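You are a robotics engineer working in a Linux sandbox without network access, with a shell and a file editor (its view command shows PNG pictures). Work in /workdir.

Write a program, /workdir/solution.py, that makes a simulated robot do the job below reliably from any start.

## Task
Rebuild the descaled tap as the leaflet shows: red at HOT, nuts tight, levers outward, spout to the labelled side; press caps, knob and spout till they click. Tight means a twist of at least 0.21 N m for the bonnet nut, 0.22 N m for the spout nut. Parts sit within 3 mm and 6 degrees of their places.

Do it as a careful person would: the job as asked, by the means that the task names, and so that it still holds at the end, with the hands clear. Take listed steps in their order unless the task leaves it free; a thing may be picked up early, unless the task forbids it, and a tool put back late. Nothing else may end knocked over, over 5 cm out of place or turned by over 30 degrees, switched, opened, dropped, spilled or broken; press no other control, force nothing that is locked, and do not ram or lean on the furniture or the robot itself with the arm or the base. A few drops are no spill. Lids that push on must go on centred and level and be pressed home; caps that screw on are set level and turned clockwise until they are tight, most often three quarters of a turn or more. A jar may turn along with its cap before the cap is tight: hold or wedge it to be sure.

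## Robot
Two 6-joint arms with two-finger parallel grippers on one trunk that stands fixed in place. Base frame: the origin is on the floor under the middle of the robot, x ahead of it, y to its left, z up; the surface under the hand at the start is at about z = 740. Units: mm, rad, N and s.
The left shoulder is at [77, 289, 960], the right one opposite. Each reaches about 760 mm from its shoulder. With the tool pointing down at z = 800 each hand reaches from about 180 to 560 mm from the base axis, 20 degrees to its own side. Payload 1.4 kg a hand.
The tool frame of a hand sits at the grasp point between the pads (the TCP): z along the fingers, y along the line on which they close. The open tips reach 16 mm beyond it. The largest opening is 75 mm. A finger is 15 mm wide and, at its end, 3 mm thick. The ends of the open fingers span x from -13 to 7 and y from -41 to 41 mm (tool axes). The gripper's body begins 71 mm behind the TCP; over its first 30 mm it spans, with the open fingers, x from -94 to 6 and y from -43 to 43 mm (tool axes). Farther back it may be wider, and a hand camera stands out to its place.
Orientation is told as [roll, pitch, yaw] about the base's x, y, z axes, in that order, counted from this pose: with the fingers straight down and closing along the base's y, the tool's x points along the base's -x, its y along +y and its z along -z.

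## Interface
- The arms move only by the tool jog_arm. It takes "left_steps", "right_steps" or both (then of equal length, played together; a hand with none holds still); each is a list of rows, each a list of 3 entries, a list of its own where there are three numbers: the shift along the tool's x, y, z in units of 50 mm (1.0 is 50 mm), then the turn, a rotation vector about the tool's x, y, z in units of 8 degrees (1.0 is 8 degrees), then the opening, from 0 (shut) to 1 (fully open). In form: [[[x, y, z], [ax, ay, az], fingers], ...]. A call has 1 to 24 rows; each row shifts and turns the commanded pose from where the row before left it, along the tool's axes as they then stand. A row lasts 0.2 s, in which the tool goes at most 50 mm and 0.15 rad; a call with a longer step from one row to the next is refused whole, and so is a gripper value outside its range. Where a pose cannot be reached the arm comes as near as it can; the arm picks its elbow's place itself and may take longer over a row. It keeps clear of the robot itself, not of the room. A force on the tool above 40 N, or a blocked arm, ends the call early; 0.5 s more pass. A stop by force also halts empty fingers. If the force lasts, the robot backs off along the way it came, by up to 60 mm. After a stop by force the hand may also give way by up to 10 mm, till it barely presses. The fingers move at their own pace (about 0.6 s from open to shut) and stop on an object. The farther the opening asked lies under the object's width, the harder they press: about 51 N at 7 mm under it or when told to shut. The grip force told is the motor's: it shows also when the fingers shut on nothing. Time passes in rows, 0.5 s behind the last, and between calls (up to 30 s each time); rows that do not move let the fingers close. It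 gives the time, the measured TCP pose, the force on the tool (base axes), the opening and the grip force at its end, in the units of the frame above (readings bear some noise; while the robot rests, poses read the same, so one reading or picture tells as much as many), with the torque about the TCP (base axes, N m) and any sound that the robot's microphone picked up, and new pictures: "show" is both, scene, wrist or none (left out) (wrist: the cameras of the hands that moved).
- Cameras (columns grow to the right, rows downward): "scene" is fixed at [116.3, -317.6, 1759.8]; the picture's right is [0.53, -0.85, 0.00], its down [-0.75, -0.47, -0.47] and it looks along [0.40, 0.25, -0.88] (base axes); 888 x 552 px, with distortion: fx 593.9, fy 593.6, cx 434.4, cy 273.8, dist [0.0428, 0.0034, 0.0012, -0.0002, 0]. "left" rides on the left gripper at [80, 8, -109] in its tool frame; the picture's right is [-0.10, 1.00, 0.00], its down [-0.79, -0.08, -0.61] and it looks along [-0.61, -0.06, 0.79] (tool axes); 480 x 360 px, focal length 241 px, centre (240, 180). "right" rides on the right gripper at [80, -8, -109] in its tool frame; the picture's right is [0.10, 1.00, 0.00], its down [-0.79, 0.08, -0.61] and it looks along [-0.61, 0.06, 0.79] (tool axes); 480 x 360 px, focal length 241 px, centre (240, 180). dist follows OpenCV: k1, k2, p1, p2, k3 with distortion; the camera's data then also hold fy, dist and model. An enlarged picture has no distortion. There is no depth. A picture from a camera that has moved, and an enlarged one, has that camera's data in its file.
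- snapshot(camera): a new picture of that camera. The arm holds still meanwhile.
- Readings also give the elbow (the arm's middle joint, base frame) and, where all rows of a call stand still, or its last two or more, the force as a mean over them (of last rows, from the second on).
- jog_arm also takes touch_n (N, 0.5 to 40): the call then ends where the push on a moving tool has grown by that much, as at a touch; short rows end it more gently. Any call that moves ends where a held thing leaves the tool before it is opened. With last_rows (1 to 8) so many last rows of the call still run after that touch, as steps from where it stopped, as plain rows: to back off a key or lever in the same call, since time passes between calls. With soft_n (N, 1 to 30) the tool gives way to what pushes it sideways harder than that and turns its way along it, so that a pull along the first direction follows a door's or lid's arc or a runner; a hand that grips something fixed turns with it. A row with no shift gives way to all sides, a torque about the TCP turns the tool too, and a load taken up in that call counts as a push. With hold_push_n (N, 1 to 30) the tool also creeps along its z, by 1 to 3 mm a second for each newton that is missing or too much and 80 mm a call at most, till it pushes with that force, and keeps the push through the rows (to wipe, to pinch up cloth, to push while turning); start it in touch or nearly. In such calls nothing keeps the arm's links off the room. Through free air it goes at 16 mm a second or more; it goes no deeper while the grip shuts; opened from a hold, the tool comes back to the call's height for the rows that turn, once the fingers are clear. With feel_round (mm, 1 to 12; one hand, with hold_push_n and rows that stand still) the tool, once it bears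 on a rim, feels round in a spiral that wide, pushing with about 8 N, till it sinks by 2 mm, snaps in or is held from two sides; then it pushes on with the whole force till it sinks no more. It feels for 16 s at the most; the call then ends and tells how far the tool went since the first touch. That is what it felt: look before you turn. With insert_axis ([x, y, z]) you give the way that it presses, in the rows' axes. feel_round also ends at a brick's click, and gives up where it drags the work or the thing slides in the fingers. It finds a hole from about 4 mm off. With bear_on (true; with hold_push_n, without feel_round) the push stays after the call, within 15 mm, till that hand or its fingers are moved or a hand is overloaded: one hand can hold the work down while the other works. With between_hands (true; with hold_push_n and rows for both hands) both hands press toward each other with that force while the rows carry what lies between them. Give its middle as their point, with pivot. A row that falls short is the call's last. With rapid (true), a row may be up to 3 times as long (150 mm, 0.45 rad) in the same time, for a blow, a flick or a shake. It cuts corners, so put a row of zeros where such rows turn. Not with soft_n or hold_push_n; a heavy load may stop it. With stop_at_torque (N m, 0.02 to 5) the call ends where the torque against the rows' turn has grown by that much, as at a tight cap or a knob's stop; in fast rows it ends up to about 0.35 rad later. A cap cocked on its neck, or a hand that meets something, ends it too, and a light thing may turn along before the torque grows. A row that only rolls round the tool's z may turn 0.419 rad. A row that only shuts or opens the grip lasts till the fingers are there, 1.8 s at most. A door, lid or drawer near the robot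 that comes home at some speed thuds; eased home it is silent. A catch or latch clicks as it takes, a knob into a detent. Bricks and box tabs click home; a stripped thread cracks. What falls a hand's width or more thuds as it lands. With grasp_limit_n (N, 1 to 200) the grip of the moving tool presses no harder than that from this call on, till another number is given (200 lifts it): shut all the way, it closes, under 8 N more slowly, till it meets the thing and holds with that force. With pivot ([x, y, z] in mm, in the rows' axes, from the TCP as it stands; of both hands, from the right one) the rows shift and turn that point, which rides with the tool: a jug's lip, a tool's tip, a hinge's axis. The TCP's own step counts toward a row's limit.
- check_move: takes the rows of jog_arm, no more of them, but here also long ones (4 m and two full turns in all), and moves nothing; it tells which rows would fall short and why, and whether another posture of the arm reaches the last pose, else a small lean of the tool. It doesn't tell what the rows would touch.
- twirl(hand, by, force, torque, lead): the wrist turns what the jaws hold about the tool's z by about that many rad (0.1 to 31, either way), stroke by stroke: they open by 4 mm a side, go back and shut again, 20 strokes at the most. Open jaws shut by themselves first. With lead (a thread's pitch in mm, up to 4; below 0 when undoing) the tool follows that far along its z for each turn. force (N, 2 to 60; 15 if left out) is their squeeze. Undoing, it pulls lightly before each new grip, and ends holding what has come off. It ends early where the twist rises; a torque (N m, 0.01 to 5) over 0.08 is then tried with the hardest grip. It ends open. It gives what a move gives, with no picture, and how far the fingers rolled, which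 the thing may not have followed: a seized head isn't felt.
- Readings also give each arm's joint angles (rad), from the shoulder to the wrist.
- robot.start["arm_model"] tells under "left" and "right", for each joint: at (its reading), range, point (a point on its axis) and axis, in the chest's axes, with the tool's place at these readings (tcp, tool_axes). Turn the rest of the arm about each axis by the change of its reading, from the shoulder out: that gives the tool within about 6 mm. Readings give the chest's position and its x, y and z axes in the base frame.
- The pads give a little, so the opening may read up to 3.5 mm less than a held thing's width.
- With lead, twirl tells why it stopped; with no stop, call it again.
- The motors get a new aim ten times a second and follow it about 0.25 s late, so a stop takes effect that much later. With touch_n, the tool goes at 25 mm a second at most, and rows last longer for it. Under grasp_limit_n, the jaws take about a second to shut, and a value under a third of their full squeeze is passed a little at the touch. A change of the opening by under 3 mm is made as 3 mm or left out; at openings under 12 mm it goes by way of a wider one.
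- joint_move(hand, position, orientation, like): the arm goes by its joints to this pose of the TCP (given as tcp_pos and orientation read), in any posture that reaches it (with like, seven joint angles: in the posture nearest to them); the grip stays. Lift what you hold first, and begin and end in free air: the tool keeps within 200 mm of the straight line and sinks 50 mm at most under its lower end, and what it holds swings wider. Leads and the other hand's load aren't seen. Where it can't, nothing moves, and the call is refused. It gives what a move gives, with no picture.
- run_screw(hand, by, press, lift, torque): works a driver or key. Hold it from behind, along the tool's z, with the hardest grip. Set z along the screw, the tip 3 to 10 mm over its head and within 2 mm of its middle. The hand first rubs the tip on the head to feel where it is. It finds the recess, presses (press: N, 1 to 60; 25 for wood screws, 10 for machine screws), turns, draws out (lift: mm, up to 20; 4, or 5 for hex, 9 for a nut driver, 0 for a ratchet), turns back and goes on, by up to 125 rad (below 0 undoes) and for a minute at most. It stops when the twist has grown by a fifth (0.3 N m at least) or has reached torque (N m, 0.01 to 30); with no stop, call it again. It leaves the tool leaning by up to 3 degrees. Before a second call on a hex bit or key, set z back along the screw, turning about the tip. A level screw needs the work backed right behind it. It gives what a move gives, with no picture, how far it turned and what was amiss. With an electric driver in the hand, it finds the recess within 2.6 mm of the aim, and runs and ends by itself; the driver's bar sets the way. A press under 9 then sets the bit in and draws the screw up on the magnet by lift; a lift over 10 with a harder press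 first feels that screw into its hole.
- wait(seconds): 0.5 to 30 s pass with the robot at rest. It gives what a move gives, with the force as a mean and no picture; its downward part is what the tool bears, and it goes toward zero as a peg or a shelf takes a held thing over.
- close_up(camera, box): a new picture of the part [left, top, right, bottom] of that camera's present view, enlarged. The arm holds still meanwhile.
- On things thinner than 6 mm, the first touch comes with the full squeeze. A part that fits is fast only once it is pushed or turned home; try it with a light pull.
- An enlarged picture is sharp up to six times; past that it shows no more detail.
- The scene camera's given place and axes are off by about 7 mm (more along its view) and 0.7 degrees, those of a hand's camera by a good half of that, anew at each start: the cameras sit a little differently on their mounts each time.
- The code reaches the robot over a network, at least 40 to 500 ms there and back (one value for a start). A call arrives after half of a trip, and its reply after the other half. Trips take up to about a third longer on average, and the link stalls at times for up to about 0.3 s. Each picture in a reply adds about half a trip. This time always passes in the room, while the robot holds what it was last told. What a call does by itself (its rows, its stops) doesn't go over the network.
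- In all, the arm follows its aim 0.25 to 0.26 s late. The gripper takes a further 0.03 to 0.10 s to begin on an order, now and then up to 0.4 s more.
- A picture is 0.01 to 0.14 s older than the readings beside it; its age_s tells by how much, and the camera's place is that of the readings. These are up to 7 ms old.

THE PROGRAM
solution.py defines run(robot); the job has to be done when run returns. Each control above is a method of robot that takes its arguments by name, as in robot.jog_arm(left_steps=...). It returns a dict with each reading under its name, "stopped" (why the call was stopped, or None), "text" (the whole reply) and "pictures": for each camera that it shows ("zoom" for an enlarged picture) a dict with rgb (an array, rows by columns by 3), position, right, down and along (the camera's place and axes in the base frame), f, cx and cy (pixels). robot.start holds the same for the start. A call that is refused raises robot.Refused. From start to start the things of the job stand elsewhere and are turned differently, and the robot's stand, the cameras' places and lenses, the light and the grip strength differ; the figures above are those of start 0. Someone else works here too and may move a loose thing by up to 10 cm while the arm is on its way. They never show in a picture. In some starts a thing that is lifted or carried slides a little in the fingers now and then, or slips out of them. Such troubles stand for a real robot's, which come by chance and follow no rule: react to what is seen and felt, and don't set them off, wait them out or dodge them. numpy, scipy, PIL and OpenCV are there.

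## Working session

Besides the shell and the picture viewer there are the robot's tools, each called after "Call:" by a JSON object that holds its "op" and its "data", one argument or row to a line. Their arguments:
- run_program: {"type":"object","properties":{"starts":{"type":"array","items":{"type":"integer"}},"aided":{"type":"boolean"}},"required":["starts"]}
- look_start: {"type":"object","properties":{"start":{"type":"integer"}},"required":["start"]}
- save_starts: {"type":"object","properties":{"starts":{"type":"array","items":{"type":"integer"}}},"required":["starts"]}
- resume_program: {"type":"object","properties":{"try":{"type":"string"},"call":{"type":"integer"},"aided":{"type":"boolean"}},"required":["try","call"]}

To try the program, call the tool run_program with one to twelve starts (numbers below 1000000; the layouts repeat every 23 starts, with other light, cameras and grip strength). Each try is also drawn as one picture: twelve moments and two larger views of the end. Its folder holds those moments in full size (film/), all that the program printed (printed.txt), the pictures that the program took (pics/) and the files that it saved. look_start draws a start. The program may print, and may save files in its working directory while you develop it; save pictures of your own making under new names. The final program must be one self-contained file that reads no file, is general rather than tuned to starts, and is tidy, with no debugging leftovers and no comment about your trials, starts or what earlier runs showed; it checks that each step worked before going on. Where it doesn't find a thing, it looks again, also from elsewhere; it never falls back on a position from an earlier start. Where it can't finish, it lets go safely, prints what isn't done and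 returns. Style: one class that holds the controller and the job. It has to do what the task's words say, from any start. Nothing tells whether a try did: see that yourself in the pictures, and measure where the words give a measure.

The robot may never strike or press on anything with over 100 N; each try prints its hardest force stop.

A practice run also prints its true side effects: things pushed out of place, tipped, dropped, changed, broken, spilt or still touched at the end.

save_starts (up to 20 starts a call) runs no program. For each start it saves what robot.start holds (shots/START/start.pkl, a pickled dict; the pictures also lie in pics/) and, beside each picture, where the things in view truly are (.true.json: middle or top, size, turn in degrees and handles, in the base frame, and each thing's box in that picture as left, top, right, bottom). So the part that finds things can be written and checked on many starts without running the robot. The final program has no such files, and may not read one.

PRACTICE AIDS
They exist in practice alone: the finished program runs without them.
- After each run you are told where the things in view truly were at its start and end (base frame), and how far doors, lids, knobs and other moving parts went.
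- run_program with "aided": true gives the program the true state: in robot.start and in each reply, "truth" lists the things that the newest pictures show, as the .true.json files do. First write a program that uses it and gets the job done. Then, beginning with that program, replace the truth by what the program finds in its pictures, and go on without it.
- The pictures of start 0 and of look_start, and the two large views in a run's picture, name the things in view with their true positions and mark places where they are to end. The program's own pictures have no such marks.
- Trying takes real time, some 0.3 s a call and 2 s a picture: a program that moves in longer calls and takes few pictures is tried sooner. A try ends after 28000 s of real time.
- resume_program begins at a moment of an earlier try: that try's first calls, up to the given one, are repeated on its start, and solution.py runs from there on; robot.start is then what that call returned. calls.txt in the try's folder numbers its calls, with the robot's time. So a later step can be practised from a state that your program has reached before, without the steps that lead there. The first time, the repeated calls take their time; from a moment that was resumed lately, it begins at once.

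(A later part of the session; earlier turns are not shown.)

View /workdir/m1.png

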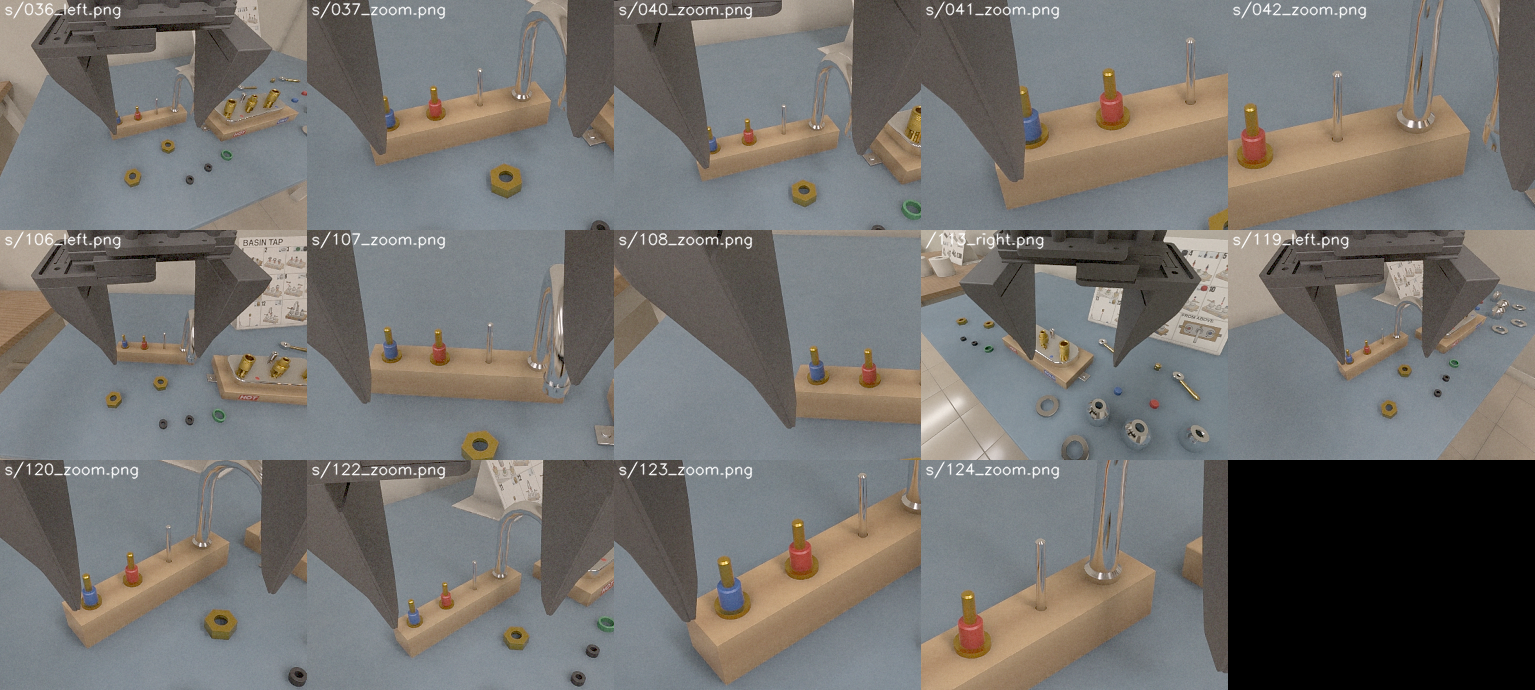

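```bash
cd /workdir && wc -l src/*.py exp/*.py dev/*.py && cat src/a_head.py src/b_solids.py
```

```text
    93 src/a_head.py
   313 src/b_solids.py
    25 src/b_tap.py
    34 src/b_uparts.py
    36 src/b_vkinds.py
    43 src/c_const.py
   200 src/m_motion.py
    90 src/n_see.py
   156 src/p_plan.py
   172 src/p_survey.py
   164 src/q_handle.py
    26 src/r_job.py
    25 exp/e1.py
    21 exp/e2.py
    22 exp/e3.py
    24 exp/e4.py
    14 exp/e5.py
    24 exp/lib.py
     5 exp/m.py
    53 dev/ba.py
    36 dev/base0.py
    80 dev/base1.py
    42 dev/common.py
  1352 dev/core.py
    46 dev/d1.py
    18 dev/d2.py
     8 dev/d3.py
    15 dev/f1.py
    22 dev/f2.py
    17 dev/f3.py
    38 dev/g1.py
    80 dev/g2.py
    35 dev/g3.py
    15 dev/g4.py
    21 dev/harness.py
    22 dev/k1.py
    25 dev/k2.py
     6 dev/k3.py
    27 dev/kin.py
     9 dev/lg.py
     4 dev/n1.py
    10 dev/nv.py
    16 dev/p1.py
    85 dev/shape.py
    11 dev/t1.py
    16 dev/t2.py
    15 dev/t3.py
    17 dev/t4.py
    14 dev/t5.py
    14 dev/t6.py
    21 dev/t7.py
     6 dev/v1.py
    19 dev/viz.py
  3702 total
"""Rebuilds the basin tap, part by part, in the order of its leaflet.

Lengths are in mm, angles in rad.  Poses are 4 x 4 matrices.  A small motion is six numbers: a shift, then a rotation
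vector about a given point.
"""
from types import SimpleNamespace as Record

import cv2
import numpy as np
from scipy.optimize import least_squares
from scipy.spatial import cKDTree
from scipy.spatial.transform import Rotation

DEG = np.pi / 180
AHEAD, LEFT, UP = np.eye(3)
FINGERS_DOWN = np.diag([-1.0, 1.0, -1.0])
JOINTS = [0, 1, 3, 4, 5, 6]
FINGERTIP = np.array([7.0, 0.0, 16.0])
CAMERA_BODY, CAMERA_RADIUS = np.array([87.0, 0.0, -118.0]), 30.0


# ---------------------------------------------------------------------------------------------------------------- poses

def turn(vector):
    return cv2.Rodrigues(np.array(vector, float))[0]


def frame(position=(0, 0, 0), rotation=np.eye(3)):
    pose = np.eye(4)
    pose[:3, :3], pose[:3, 3] = rotation, position
    return pose


def inverse(pose):
    return frame(-pose[:3, :3].T @ pose[:3, 3], pose[:3, :3].T)


def apply(pose, points):
    return np.asarray(points, float) @ pose[:3, :3].T + pose[:3, 3]


def shifted(pose, by):
    return frame(pose[:3, 3] + by, pose[:3, :3])


def shifts(*ranges):
    """All shifts on a grid, as poses.  Each range is an array of vectors."""
    vectors = np.zeros((1, 3))
    for steps in ranges:
        vectors = (vectors[:, None] + steps).reshape(-1, 3)
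    poses = np.tile(np.eye(4), (len(vectors), 1, 1))
    poses[:, :3, 3] = vectors
    return poses


def both_ways(direction, reach, step):
    return np.outer(np.arange(-int(reach / step), int(reach / step) + 1) * step, direction)


def motion(step, pivot):
    rotation = turn(step[3:])
    return frame(pivot + step[:3] - rotation @ pivot, rotation)


def difference(start, end):
    return np.r_[end[:3, 3] - start[:3, 3], Rotation.from_matrix(end[:3, :3] @ start[:3, :3].T).as_rotvec()]


def leaning(tilt, yaw):
    """The tool's orientation with the fingers leaning by tilt from straight down toward the heading yaw."""
    return turn([0, 0, yaw]) @ turn([0, -tilt, 0]) @ FINGERS_DOWN


def spin(angle, point=np.zeros(3)):
    """A turn about the vertical through a point."""
    return motion(np.array([0, 0, 0, 0, 0, angle]), point)


def bearing(vector):
    return float(np.arctan2(vector[1], vector[0]))


def wrap(angle, period=2 * np.pi):
    return (angle + period / 2) % period - period / 2


def unit(vectors):
    return vectors / np.maximum(np.linalg.norm(vectors, axis=-1, keepdims=True), 1e-9)


def norm(vector):
    return float(np.linalg.norm(vector))


# --------------------------------------------------------------------------------------------------------------- solids
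# A solid tells which of its edges may show from an eye point (as points and tangents), and which points lie inside it.

def segment(start, end, spacing=2.0):
    start, end = np.array(start, float), np.array(end, float)
    count = int(np.clip(norm(end - start) / spacing, 2, 30))
    points = start + (np.arange(count)[:, None] + 0.5) / count * (end - start)
    return np.hstack([points, np.tile(unit(end - start), (count, 1))])


def circle(radius, z):
    count = int(np.clip(3 * radius, 20, 56))
    angles = (np.arange(count) + 0.5) * 2 * np.pi / count
    c, s = np.cos(angles), np.sin(angles)
    return np.column_stack([radius * c, radius * s, np.full(count, z), -s, c, np.zeros(count)])


def thinned(points):
    return points[np.unique(np.round(points / 4), axis=0, return_index=True)[1]]


def lathe(profile, pose=np.eye(4), sides=0, rims=None, bends=()):
    """A body of revolution.  The (r, z) profile runs up the outside; with sides, its widest part is a prism.  Of its
    corners, the rims always show as edges and the bends only as outline."""
    profile = np.array(profile, float)
    widest, low, high = profile[:, 0].max(), profile[:, 1].min(), profile[:, 1].max()
    section = np.zeros((int(10 * (high - low)) + 5, int(10 * widest) + 5), np.uint8)
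    cv2.fillPoly(section, [np.round(10 * (profile - [0, low]) + [0, 2]).astype(np.int32)], 1)
    section = cv2.erode(section, np.ones((3, 3), np.uint8)) > 0
    angles = (np.arange(sides + 1) + 0.5) * 2 * np.pi / max(sides, 1)
    corners = np.column_stack([np.cos(angles), np.sin(angles)]) * widest / np.cos(np.pi / max(sides, 3))
    fixed = [np.zeros((0, 6))]
    for r, z in profile if rims is None else profile[rims]:
        if sides and r == widest:
            fixed += [segment([*a, z], [*b, z]) for a, b in zip(corners, corners[1:])]
        elif r > 0:
            fixed.append(circle(r, z))
    walls = [(a, b) for a, b in zip(profile, profile[1:]) if b[1] - a[1] > 2]

    def edges(eye):
        found = list(fixed)
        for i in bends:
            ring = circle(*profile[i])
            ray = eye - ring[:, :3]
            outward = (ray[:, :2] * ring[:, :2]).sum(1) / profile[i, 0]
            below, above = (dz * outward - dr * ray[:, 2] for dr, dz in np.diff(profile[i - 1:i + 2], axis=0))
            found.append(ring[below * above < 0])
        for (r0, z0), (r1, z1) in walls:
            if sides and r0 == r1 == widest:
                found += [segment([*a, z0], [*a, z1]) for a in corners[1:]]
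                continue
            cosine = (r0 + (r1 - r0) / (z1 - z0) * (eye[2] - z0)) / max(np.hypot(*eye[:2]), 1e-6)
            for sign in (1, -1) if abs(cosine) < 0.95 else ():
                angle = np.arctan2(eye[1], eye[0]) + sign * np.arccos(cosine)
                way = np.array([np.cos(angle), np.sin(angle)])
                found.append(segment([*(r0 * way), z0], [*(r1 * way), z1], 1.5))
        return np.vstack(found)

    def inside(p):
        r = np.hypot(p[..., 0], p[..., 1])
        if sides:
            flat = r * np.cos(wrap(np.arctan2(p[..., 1], p[..., 0]), 2 * np.pi / sides))
            r = np.maximum(flat, np.minimum(r, widest - 1))
        return section[np.clip(10 * (p[..., 2] - low) + 2.5, 0, len(section) - 1).astype(int),
                       np.minimum(10 * r + 0.5, section.shape[1] - 1).astype(int)]

    reach = 1.16 * widest
    levels = np.vstack([np.linspace(a, b, int(norm(b - a) / 6) + 2) for a, b in zip(profile, profile[1:])])
    skin = np.vstack([circle(r * (reach / widest if sides else 1), z)[::2, :3] for r, z in levels])
    return Record(pose=pose, edges=edges, inside=inside, skin=thinned(skin), low=np.array([-reach, -reach, low]),
                  high=np.array([reach, reach, high]))


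def rod(start, end, radius):
    """A cylinder of which only the flanks show."""
    way = np.array(end, float) - start
    rotation = Rotation.align_vectors([way], [UP])[0].as_matrix()
    return lathe([(0, 0), (radius, 0), (radius, norm(way)), (0, norm(way))], frame(start, rotation), rims=[])


def block(low, high, lines=()):
    """A box that hides what is behind it, and shows the given lines."""
    low, high = np.array(low, float), np.array(high, float)
    fixed = np.vstack([np.zeros((0, 6))] + [segment(a, b, 4) for a, b in lines])
    x, y = np.meshgrid(*(np.linspace(a, b, int((b - a) / 9) + 2) for a, b in zip(low[:2], high[:2])))
    skin = np.column_stack([x.ravel(), y.ravel(), np.full(x.size, high[2])])
    return Record(pose=np.eye(4), edges=lambda eye: fixed, skin=skin, low=low, high=high,
                  inside=lambda p: ((p > low + 0.1) & (p < high - 0.1)).all(-1))


def board(x, y, z, rounding):
    """A board with rounded edges that lies on the table."""
    half, middle = np.array([x, y, z / 2]) - rounding, np.array([0, 0, z / 2])
    solids = []
    for along, first, second in np.eye(3), np.eye(3)[[1, 2, 0]], np.eye(3)[[2, 0, 1]]:
        solids.append(block(middle - half - rounding * along, middle + half + rounding * along))
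        for corner in first + second, first - second, second - first, -first - second:
            solids.append(rod(middle + half * (corner - along), middle + half * (corner + along), rounding))
    return solids


def skin(body):
    return np.vstack([apply(body.pose @ solid.pose, solid.skin) for solid in body.solids])


def finger_thickness(z):
    return np.interp(z, [-62, -15, 14], [27, 8, 2.3])


def fingers(width):
    """The gripper at an opening, in the tool's frame."""
    def inside(p):
        x, y, z = p[..., 0], np.abs(p[..., 1]) - width / 2, p[..., 2]
        return (x < 8) & (x > 0.925 * (z - 14) - 7.5) & (z < 15.5) & (y > 0.2) & (y < finger_thickness(z) + 1.5)

    return [Record(pose=np.eye(4), inside=inside, low=np.array([-80, low, -64]), high=np.array([8, low + 30, 16]))
            for low in (width / 2, -width / 2 - 30)] + [block([-94, -70, -100], [14, 70, -64])]


def gripper_gap(points, narrow, wide):
    """How near points in the tool's frame come to the hand, while its opening goes from narrow to wide."""
    def outside(*excess):
        excess = np.array(excess)
        return (np.linalg.norm(np.maximum(excess, 0), axis=0) + np.minimum(excess.max(0), 0)).min(initial=200)

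    x, y, z = points[:, 0], np.abs(points[:, 1]), points[:, 2]
    return min(outside(np.maximum(x - 7, 0.73 * (0.925 * (z - 16) - 6 - x)), np.maximum(z - 16, -71 - z),
                       np.maximum(narrow / 2 - y, y - wide / 2 - finger_thickness(z))),
               outside(np.maximum(x - 8, -94 - x), y - max(48, wide / 2 + 30), np.maximum(z + 64, -105 - z)),
               outside(np.hypot(x + 44, y) - 52, np.maximum(z + 100, -280 - z)),
               outside(np.maximum(x - 80, -x), y - 20, np.abs(z + 122) - 18),
               outside(np.linalg.norm(points - CAMERA_BODY, axis=1) - CAMERA_RADIUS))


def fingertips(width):
    """The outline of the fingertips as the hand's camera sees it, in the tool's frame."""
    edges = []
    for side in (1, -1):
        for start, end, spacing in (((6, 0, 14.2), (-5, 0, 14.2), 1), ((-7, 0, 13.1), (-26.4, 0, -7.8), 2),
                                    ((7, 2.5, 13.2), (7, 7.8, -13.8), 2), ((7, 0.3, 14.2), (7, 2, 14.2), 0.2)):
            edges.append(segment(*((np.array(p) + [0, width / 2, 0]) * [1, side, 1] for p in (start, end)), spacing))
    return np.vstack(edges)


def hidden(points, eye, bodies):
    """Which points the bodies hide from the eye."""
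    result = np.zeros(len(points), bool)
    for body in bodies:
        for solid in body.solids:
            local = inverse(body.pose @ solid.pose)
            start = apply(local, points)
            ray = apply(local, eye) - start
            ray[np.abs(ray) < 1e-9] = 1e-9
            a, b = (solid.low - start) / ray, (solid.high - start) / ray
            near, far = np.maximum(np.minimum(a, b).max(1), 0), np.minimum(np.maximum(a, b).min(1), 1)
            hit = np.flatnonzero((near < far) & ~result)
            if len(hit):
                steps = near[hit, None] + (far - near)[hit, None] * np.linspace(0.02, 0.98, 32)
                result[hit] = solid.inside(start[hit, None] + ray[hit, None] * steps[..., None]).any(1)
    return result


# ------------------------------------------------------------------------------------------------------------- pictures

def project(view, points):
    local = (points - view.pose[:3, 3]) @ view.pose[:3, :3]
    return local[..., :2] / np.maximum(local[..., 2:], 1) * view.f + view.centre


def in_picture(view, pixels, margin=3):
    return ((pixels > margin) & (pixels < np.array(view.image.shape[1::-1]) - 1 - margin)).all(-1)


def pixels_per_mm(view, point):
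    return view.f / max((point - view.pose[:3, 3]) @ view.pose[:3, 2], 1)


def normals(view, edges):
    along = project(view, edges[:, :3] + 0.1 * edges[:, 3:]) - project(view, edges[:, :3])
    return unit(along[:, ::-1] * [1, -1])


def move_edges(pose, edges):
    return np.hstack([apply(pose, edges[:, :3]), edges[:, 3:] @ pose[:3, :3].T])


def outline(view, bodies, others=(), margin=3):
    """The edges of the bodies that show in a view, when the other bodies stand there too."""
    eye, edges = view.pose[:3, 3], []
    for body in bodies:
        for solid in body.solids:
            pose = body.pose @ solid.pose
            edges.append(move_edges(pose, solid.edges(apply(inverse(pose), eye))))
    edges = np.vstack(edges)
    edges = edges[in_picture(view, project(view, edges[:, :3]), margin)]
    return edges[~hidden(edges[:, :3], eye, [*bodies, *others])]


def edge_maps(view, blur):
    """How much each pixel looks like an edge, for eight directions of its normal."""
    blur = max(1.0, round(2 * blur) / 2)
    if blur not in view.maps:
        gx, gy = (cv2.Sobel(view.image, cv2.CV_32F, *way) / 8 for way in ((1, 0), (0, 1)))
        across = [np.linalg.norm(gx * np.cos(a) + gy * np.sin(a), axis=2) for a in np.arange(8, dtype='f') * np.pi / 8]
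        maps = [np.maximum(across[i] - 1.5 * across[(i + 4) % 8] - view.noise, 0) for i in range(8)]
        view.maps[blur] = np.stack([cv2.GaussianBlur(m / (m + 3), (0, 0), blur) for m in maps]) * np.hypot(1, blur / 1.5)
        view.maps[blur][:, [0, -1]] = view.maps[blur][:, :, [0, -1]] = 0
    return view.maps[blur]


def rate(view, edges, motions, blur):
    """How well the edges match the picture after each of the motions."""
    maps = edge_maps(view, blur)
    normal = normals(view, edges)
    direction = np.round(np.arctan2(normal[:, 1], normal[:, 0]) / np.pi * 8).astype(int) % 8
    moved = edges[:, :3] @ motions[:, :3, :3].transpose(0, 2, 1) + motions[:, None, :3, 3]
    pixels = np.clip(project(view, moved) + 0.5, 0, [maps.shape[2] - 1, maps.shape[1] - 1]).astype(int)
    return maps[direction, pixels[..., 1], pixels[..., 0]].mean(1)


def colour_at(view, points):
    """The logarithm of the colour that most of these points have in a view."""
    pixels = project(view, points)
    pixels = np.round(pixels[in_picture(view, pixels)]).astype(int)
    return np.log(np.median(view.rgb[pixels[:, 1], pixels[:, 0]], axis=0) + 3) if len(pixels) else np.zeros(3)


def warmth(view, points):
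    red, _, blue = colour_at(view, points)
    return red - blue


def tint(view, body, others):
    """The colour of a body against that of the table round it."""
    points, eye = skin(body), view.pose[:3, 3]
    around = apply(body.pose, circle(np.abs(body.solids[0].high[:2]).max() + 7, 0)[:, :3])
    return colour_at(view, points[~hidden(points, eye, [body, *others])]) - colour_at(view, around)


def nearest_edges(view, pixels, normal, reach):
    """Looks along each normal for a strong edge close by.  Returns the offsets and strengths."""
    offsets = np.arange(-reach - 1, reach + 1.01, 0.5)
    profile = 0
    for aside in (-1.5, 0, 1.5):
        at = (pixels[:, None] + normal[:, None] * offsets[:, None] + aside * normal[:, None, ::-1] * [1, -1]).astype('f')
        profile = profile + cv2.remap(view.image, at[..., 0], at[..., 1], cv2.INTER_CUBIC, borderMode=cv2.BORDER_REPLICATE)
    slope = np.linalg.norm(profile[:, 2:] - profile[:, :-2], axis=2) / 3
    before, middle, after, offsets = slope[:, :-2], slope[:, 1:-1], slope[:, 2:], offsets[2:-2]
    merit = (middle >= before) & (middle > after) & (middle > 0.6 + 1.7 * view.noise)
    merit = merit * np.sqrt(middle) * np.exp(-0.5 * (offsets / (0.6 * reach)) ** 2)
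    best = np.arange(len(pixels)), merit.argmax(1)
    a, b, c = before[best], middle[best], after[best]
    return offsets[best[1]] + 0.25 * (a - c) / np.minimum(a - 2 * b + c, -1e-6), b * (merit[best] > 0)


def align(sights, pivot, spread, reaches, start=np.eye(4)):
    """Finds the rigid motion that lays edges onto their pictures.  sights are (view, edges); spread is how far each of
    the six numbers of the motion may be expected to go.  Returns the motion, its information and the matched share."""
    prior, moved, share = np.diag(1 / np.square(spread)), start, 0.0
    information = prior
    sights = [(view, edges) for view, edges in sights if len(edges)]
    for reach in reaches if sights else ():
        matches = []
        for view, edges in sights:
            now = move_edges(moved, edges)
            pixels, normal = project(view, now[:, :3]), normals(view, now)
            offset, strength = nearest_edges(view, pixels, normal, reach * view.grain)
            matches.append((view, edges[:, :3], normal, pixels + normal * offset[:, None], strength / (strength + 3)))
        for _ in range(4):
            step = difference(frame(pivot), moved @ frame(pivot))
            information, pull, hits = prior.copy(), -prior @ step, []
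            for view, points, normal, seen, trust in matches:
                points = apply(moved, points)
                pixels, depth = project(view, points), (points - view.pose[:3, 3]) @ view.pose[:3, 2]
                error = ((seen - pixels) * normal).sum(1) / view.grain
                slope = np.column_stack([normal * view.f, -((pixels - view.centre) * normal).sum(1)])
                slope = slope @ view.pose[:3, :3].T / (depth[:, None] * view.grain)
                jacobian = np.hstack([slope, np.cross(points - apply(moved, pivot), slope)])
                weight = trust / (1 + (3.5 * error / reach) ** 2) / (0.5 * reach) ** 2
                information += jacobian.T @ (jacobian * weight[:, None])
                pull += jacobian.T @ (weight * error)
                hits.append((np.abs(error) < 0.8) & (trust > 0))
            moved = motion(np.linalg.solve(information, pull), apply(moved, pivot)) @ moved
            share = float(np.concatenate(hits).mean())
    return moved, information, share


def search(views, body, grid, turns, blur, others=()):
    """Tries a body at each of the turns and shifts.  Returns the best score and the pose that has it."""
    best = -1.0, body.pose
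    for angle in turns:
        trial = Record(pose=spin(angle, body.pose[:3, 3]) @ body.pose, solids=body.solids)
        sights = [(view, outline(view, [trial], others, -60)[::2]) for view in views]
        total = sum(rate(view, edges, grid, blur) * len(edges) for view, edges in sights if len(edges))
        score = np.max(total) / max(sum(len(edges) for _, edges in sights), 1)
        if score > best[0]:
            best = score, grid[np.argmax(total)] @ trial.pose
    return best


def refine(views, body, pivot, spread, others=()):
    """Fits a body's pose to the views.  Returns the share of its edges that then show where they should."""
    for reaches in (4, 3), (2.5, 2, 1.5):
        sights = [(view, outline(view, [body], others)) for view in views]
        moved, _, share = align(sights, apply(body.pose, pivot), spread, reaches)
        body.pose = moved @ body.pose
    return share


def level_grid(reach, step):
    return shifts(both_ways(AHEAD, reach, step), both_ways(LEFT, reach, step))
```

```bash
cd /workdir && cat src/b_tap.py src/b_uparts.py src/b_vkinds.py src/c_const.py
```

```text
# --------------------------------------------------------------------------------------------------------------- models
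# The tap's frame stands on the table under the middle post, with -x toward the labels.

SIDE_POST = 76.0
GUIDE = 33.0


def tap_solids():
    solids = board(58, 130, 30.3, 2.5) + [block([-42, -95, 30], [42, 95, 49.5])]
    for side in (1, -1):
        corners = [(-58.1, side * y, z) for y, z in ((56, 9.7), (96, 9.7), (96, 23.7), (56, 23.7), (56, 9.7))]
        solids += [block([0, 0, 0], [1, 1, 1], zip(corners, corners[1:])),
                   lathe([(0, 49), (4.2, 49), (4.2, 50), (0, 50)], frame([-32, side * 61, 0]), rims=[2]),
                   lathe([(0, 50), (12.8, 50), (12.8, 79.6), (12.6, 80), (9.9, 80), (8.7, 78.9), (8.7, 58), (0, 58)],
                         frame([0, side * SIDE_POST, 0]), rims=[3, 5])]
    return solids + [
        lathe([(0, 50), (12.8, 50), (12.8, 66), (8.8, 66), (8.8, 79.3), (8.3, 80), (6, 80), (5.05, 79), (5.05, 58), (0, 58)],
              rims=[2, 4, 7]),
        lathe([(0, 50), (6.75, 50), (6.75, 68), (4, 68), (3.15, 67.2), (3.15, 50)], frame([GUIDE, 0, 0]), rims=[2, 4])]



def rack_solids():
    return board(22, 110, 38, 1)

def spout_solids():
    solids = [lathe([(0, 0), (3.7, 0), (4.7, 1), (4.7, STUB), (12.4, STUB), (12.4, STUB + 6), (9.3, STUB + 9),
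                     (9.3, STUB + RISER), (0, STUB + RISER)], rims=[1, 2, 4, 5, 6])]
    angles = np.linspace(0, np.pi, 11)
    bow = np.column_stack([BOW * (1 - np.cos(angles)), 0 * angles, STUB + RISER + BOW * np.sin(angles)])
    solids += [rod(a, b, 9.3) for a, b in zip(bow, bow[1:])]
    return solids + [lathe([(0, -DROP), (10.5, -DROP), (10.5, 10 - DROP), (9.3, 10 - DROP), (9.3, 0), (0, 0)], frame(bow[-1]),
                           rims=[1, 2])]

STUB, RISER, BOW, DROP = 24, 88, 48, 20
SHAPES = {
    'ring': [lathe([(14.3, 0), (24, 0), (24.45, 0.45), (24.45, 6.9), (23.5, 8), (14.3, 8), (13.55, 7.1), (13.55, 0.8)],
                   rims=[2, 3, 4, 5, 6, 7])],
    'washer': [lathe([(3.5, 0), (7.8, 0), (8.25, 0.45), (8.25, 9.55), (7.8, 10), (4.3, 10), (3.5, 9.2)], rims=[2, 3, 6],
                     bends=[4])],
    'seal': [lathe([(9.9, 0), (12, 0), (12.45, 0.45), (12.45, 9.55), (12, 10), (9.9, 10), (9.2, 9.3), (9.2, 0.7)],
                   rims=[2, 3, 6, 7], bends=[4])],
    'cartridge': [lathe([(0, 0), (6.5, 0), (7.5, 1), (7.5, 14), (11.45, 14), (11.45, 18), (7.5, 18), (7.5, 33), (6.5, 34),
                         (3.9, 34), (3.9, 53), (2.9, 54), (0, 54)], rims=[2, 4, 5, 6, 7, 9, 10, 11], bends=[8])],
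    'bonnet nut': [lathe([(13.2, 0), (16, 0), (16, 14), (7.83, 14), (7.83, 10), (13.2, 10)], sides=6, rims=[1, 2, 3])],
    'spout nut': [lathe([(13.2, 0), (17.9, 0), (17.9, 28), (13.2, 40), (6.8, 40), (5.55, 38.5), (5.55, 30), (13.2, 22)],
                        rims=[1, 3, 4, 5])],
    'bell': [lathe([(21, 0), (23.45, 0), (23.45, 25), (22.3, 30), (19, 36.5), (13.5, 42), (7.95, 42), (7.95, 39), (21, 27)],
                   rims=[1, 5, 6], bends=[2, 3, 4])],
    'lever': [lathe([(4.2, 0), (12, 0), (12.5, 0.5), (12.5, 12.5), (12, 13), (5.1, 13), (4.2, 12.1)], rims=[2, 3, 5, 6]),
              lathe([(0, 12), (3.8, 12), (6.2, 56), (5.4, 62), (2.3, 65.3), (0, 65.3)],
                    frame([0, 0, 7], turn([0, np.pi / 2, 0])), rims=[4], bends=[2, 3])],
    'cap': [lathe([(0, 0), (8.95, 0), (8.95, 7.2), (8.05, 10.25), (4.5, 11.6), (0, 12)], rims=[1, 2, 3], bends=[4])],
    'rod': [lathe([(0, 0), (2, 0), (2.95, 1), (2.95, 89), (2, 90), (0, 90)], rims=[2, 3, 4])],
    'knob': [lathe([(0, 0), (7.2, 0), (7.2, 7), (7.2, 13), (6.5, 15.4), (4.5, 17.2), (0, 17.8)], rims=[1, 2], bends=[3, 4, 5])],
    'spout': spout_solids(),
}


# For each kind of part: where the fingertips take it, its width there, and how hard they squeeze (N).  Then, as heights
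# of its bottom over the table: the gates, where it meets something on its way down, and its seat.  Parts that are not
# round have a period, and the headings from which the hand can take them.
def kind(hold, width, squeeze, gates, seat, period=0, headings=()):
    return Record(hold=np.array(hold, float), width=width, squeeze=squeeze, gates=gates, seat=seat, period=period * DEG,
                  headings=np.array(headings) * DEG)


KINDS = {
    'ring': kind((0, 0, 1.5), 48.9, 15, (80,), 50),
    'seal': kind((0, 0, 2.5), 24.9, 4, (80,), 66),
    'washer': kind((0, 0, 5), 16.5, 6, (80,), 56),
    'cartridge': kind((0, 0, 21), 15, 25, (80,), 66),
    'bonnet nut': kind((0, 0, 2), 32, 40, (120, 90), 74, 60, range(30, 360, 60)),
    'spout nut': kind((0, 0, 10), 35.8, 40, (80, 76), 59),
    'bell': kind((0, 0, 8), 46.9, 20, (120, 88, 61), 58),
    'lever': kind((0, 0, 2), 25, 40, (120,), 100, 360, (-135, -125, -55, -45, 45, 55, 125, 135)),
    'cap': kind((0, 0, 1.5), 17.9, 20, (120,), 113),
    'rod': kind((0, 0, 70), 5.9, 30, (68,), 50),
    'knob': kind((0, 0, 3), 14.4, 30, (140,), 130),
    'spout': kind((2 * BOW, 0, STUB + RISER - DROP + 3), 21, 50, (100,), 100 - STUB, 360, range(90, 271, 10)),
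}

# The colours of parts against the table's, as logarithms of ratios; how high the parts in the rack stand.
TINTS = {('seal', None): (-0.4, 0.07, -0.44), ('washer', None): (-0.72, -0.88, -1.0), ('knob', None): (-0.1, -0.3, -0.8),
         ('bonnet nut', None): (-0.13, -0.22, -0.95), ('cap', 'red'): (0.5, -0.6, -0.8), ('cap', 'blue'): (-0.5, -0.3, 0.1)}
RACKED = {'cartridge': 24, 'rod': 0, 'spout': 38 - STUB}

# The leaflet's steps: each part, its colour, and its post (1 on the HOT side, -1 on the COLD side, 0 in the middle).
STEPS = [('ring', None, 1), ('ring', None, 0), ('ring', None, -1),
         ('seal', None, 0), ('washer', None, 1), ('washer', None, -1),
         ('cartridge', 'red', 1), ('cartridge', 'blue', -1),
         ('bonnet nut', None, 1), ('bonnet nut', None, -1), ('spout nut', None, 0),
         ('bell', None, 1), ('bell', None, -1), ('lever', None, -1), ('lever', None, 1),
         ('cap', 'red', 1), ('cap', 'blue', -1), ('rod', None, 0), ('knob', None, 0), ('spout', None, 0)]

# The joints: how far each trails its aim (moving up, moving down), its play, and how it answers a short kick.
LAG = np.array([[6, 30, 12, 22, 18, 15], [-6, -37, -25, -22, -18, -15]]) / 1000
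BACKLASH = np.array([3, 1.5, 0, 1, 4, 2.2]) / 1000
KICK = np.array([[9, 12, 2, 8, 8, 4], [9, 12, 2, 8, 8, 4]]) / 1000
PULSE_YIELD = np.array([0.3, 0.6, 0.5, 0.44, 0.33, 0.37])
LONGEST_PULSE = np.array([12, 20, 20, 20, 15, 15]) / 1000
SCATTER = np.array([0.6, 2.0, 1.2, 0.8, 0.6, 0.6]) / 1000
STIFFNESS = np.array([80, 80, 80, 10, 10, 10]) * 1000.0
STRAIGHTEST_ELBOW = 0.5

# How far an arm's joint zeros, base and camera may be off, and what a calibrated arm still misses.
CALIBRATION_SPREAD = np.r_[[0.03] * 6, 14, 14, 2.5, 0.004, 0.004, 0.015, 0.3, 0.3, 0.3, [0.005] * 3]
MODEL_ERROR = np.array([0.8, 0.8, 0.8, 0.004, 0.004, 0.004])

TABLE = 740.0
OVERHEAD = 235.0
TILTS = np.array([8, 14, 20, 26, 32, 38, 44, 50, 56]) * DEG
SPREAD = 16.0
HOVER = 2.5
TRAVEL_GAP = 20.0
STROKE = 60 * DEG
RELAY_COST = 12.0


class Setback(Exception):
    """A step did not work as planned."""


class TapBuilder:
    def __init__(self, robot):
        self.robot, self.heard = robot, ''
        self.scene_camera = self.camera_pose(robot.start['pictures']['scene'])
        self.arms = self.left, self.right = self.make_arm('left'), self.make_arm('right')
        self.tap, self.rack, self.hot_side = None, None, 0
        self.parts = [Record(name=name, colour=colour, kind=KINDS[name], solids=SHAPES[name], state='lost', pose=None,
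                             seat=None, grip=None) for name, colour, _ in STEPS]

    @staticmethod
    def camera_pose(picture):
        axes = np.array([picture['right'], picture['down'], picture['along']]).T
        return frame(picture['position'], Rotation.from_matrix(axes).as_matrix())
```

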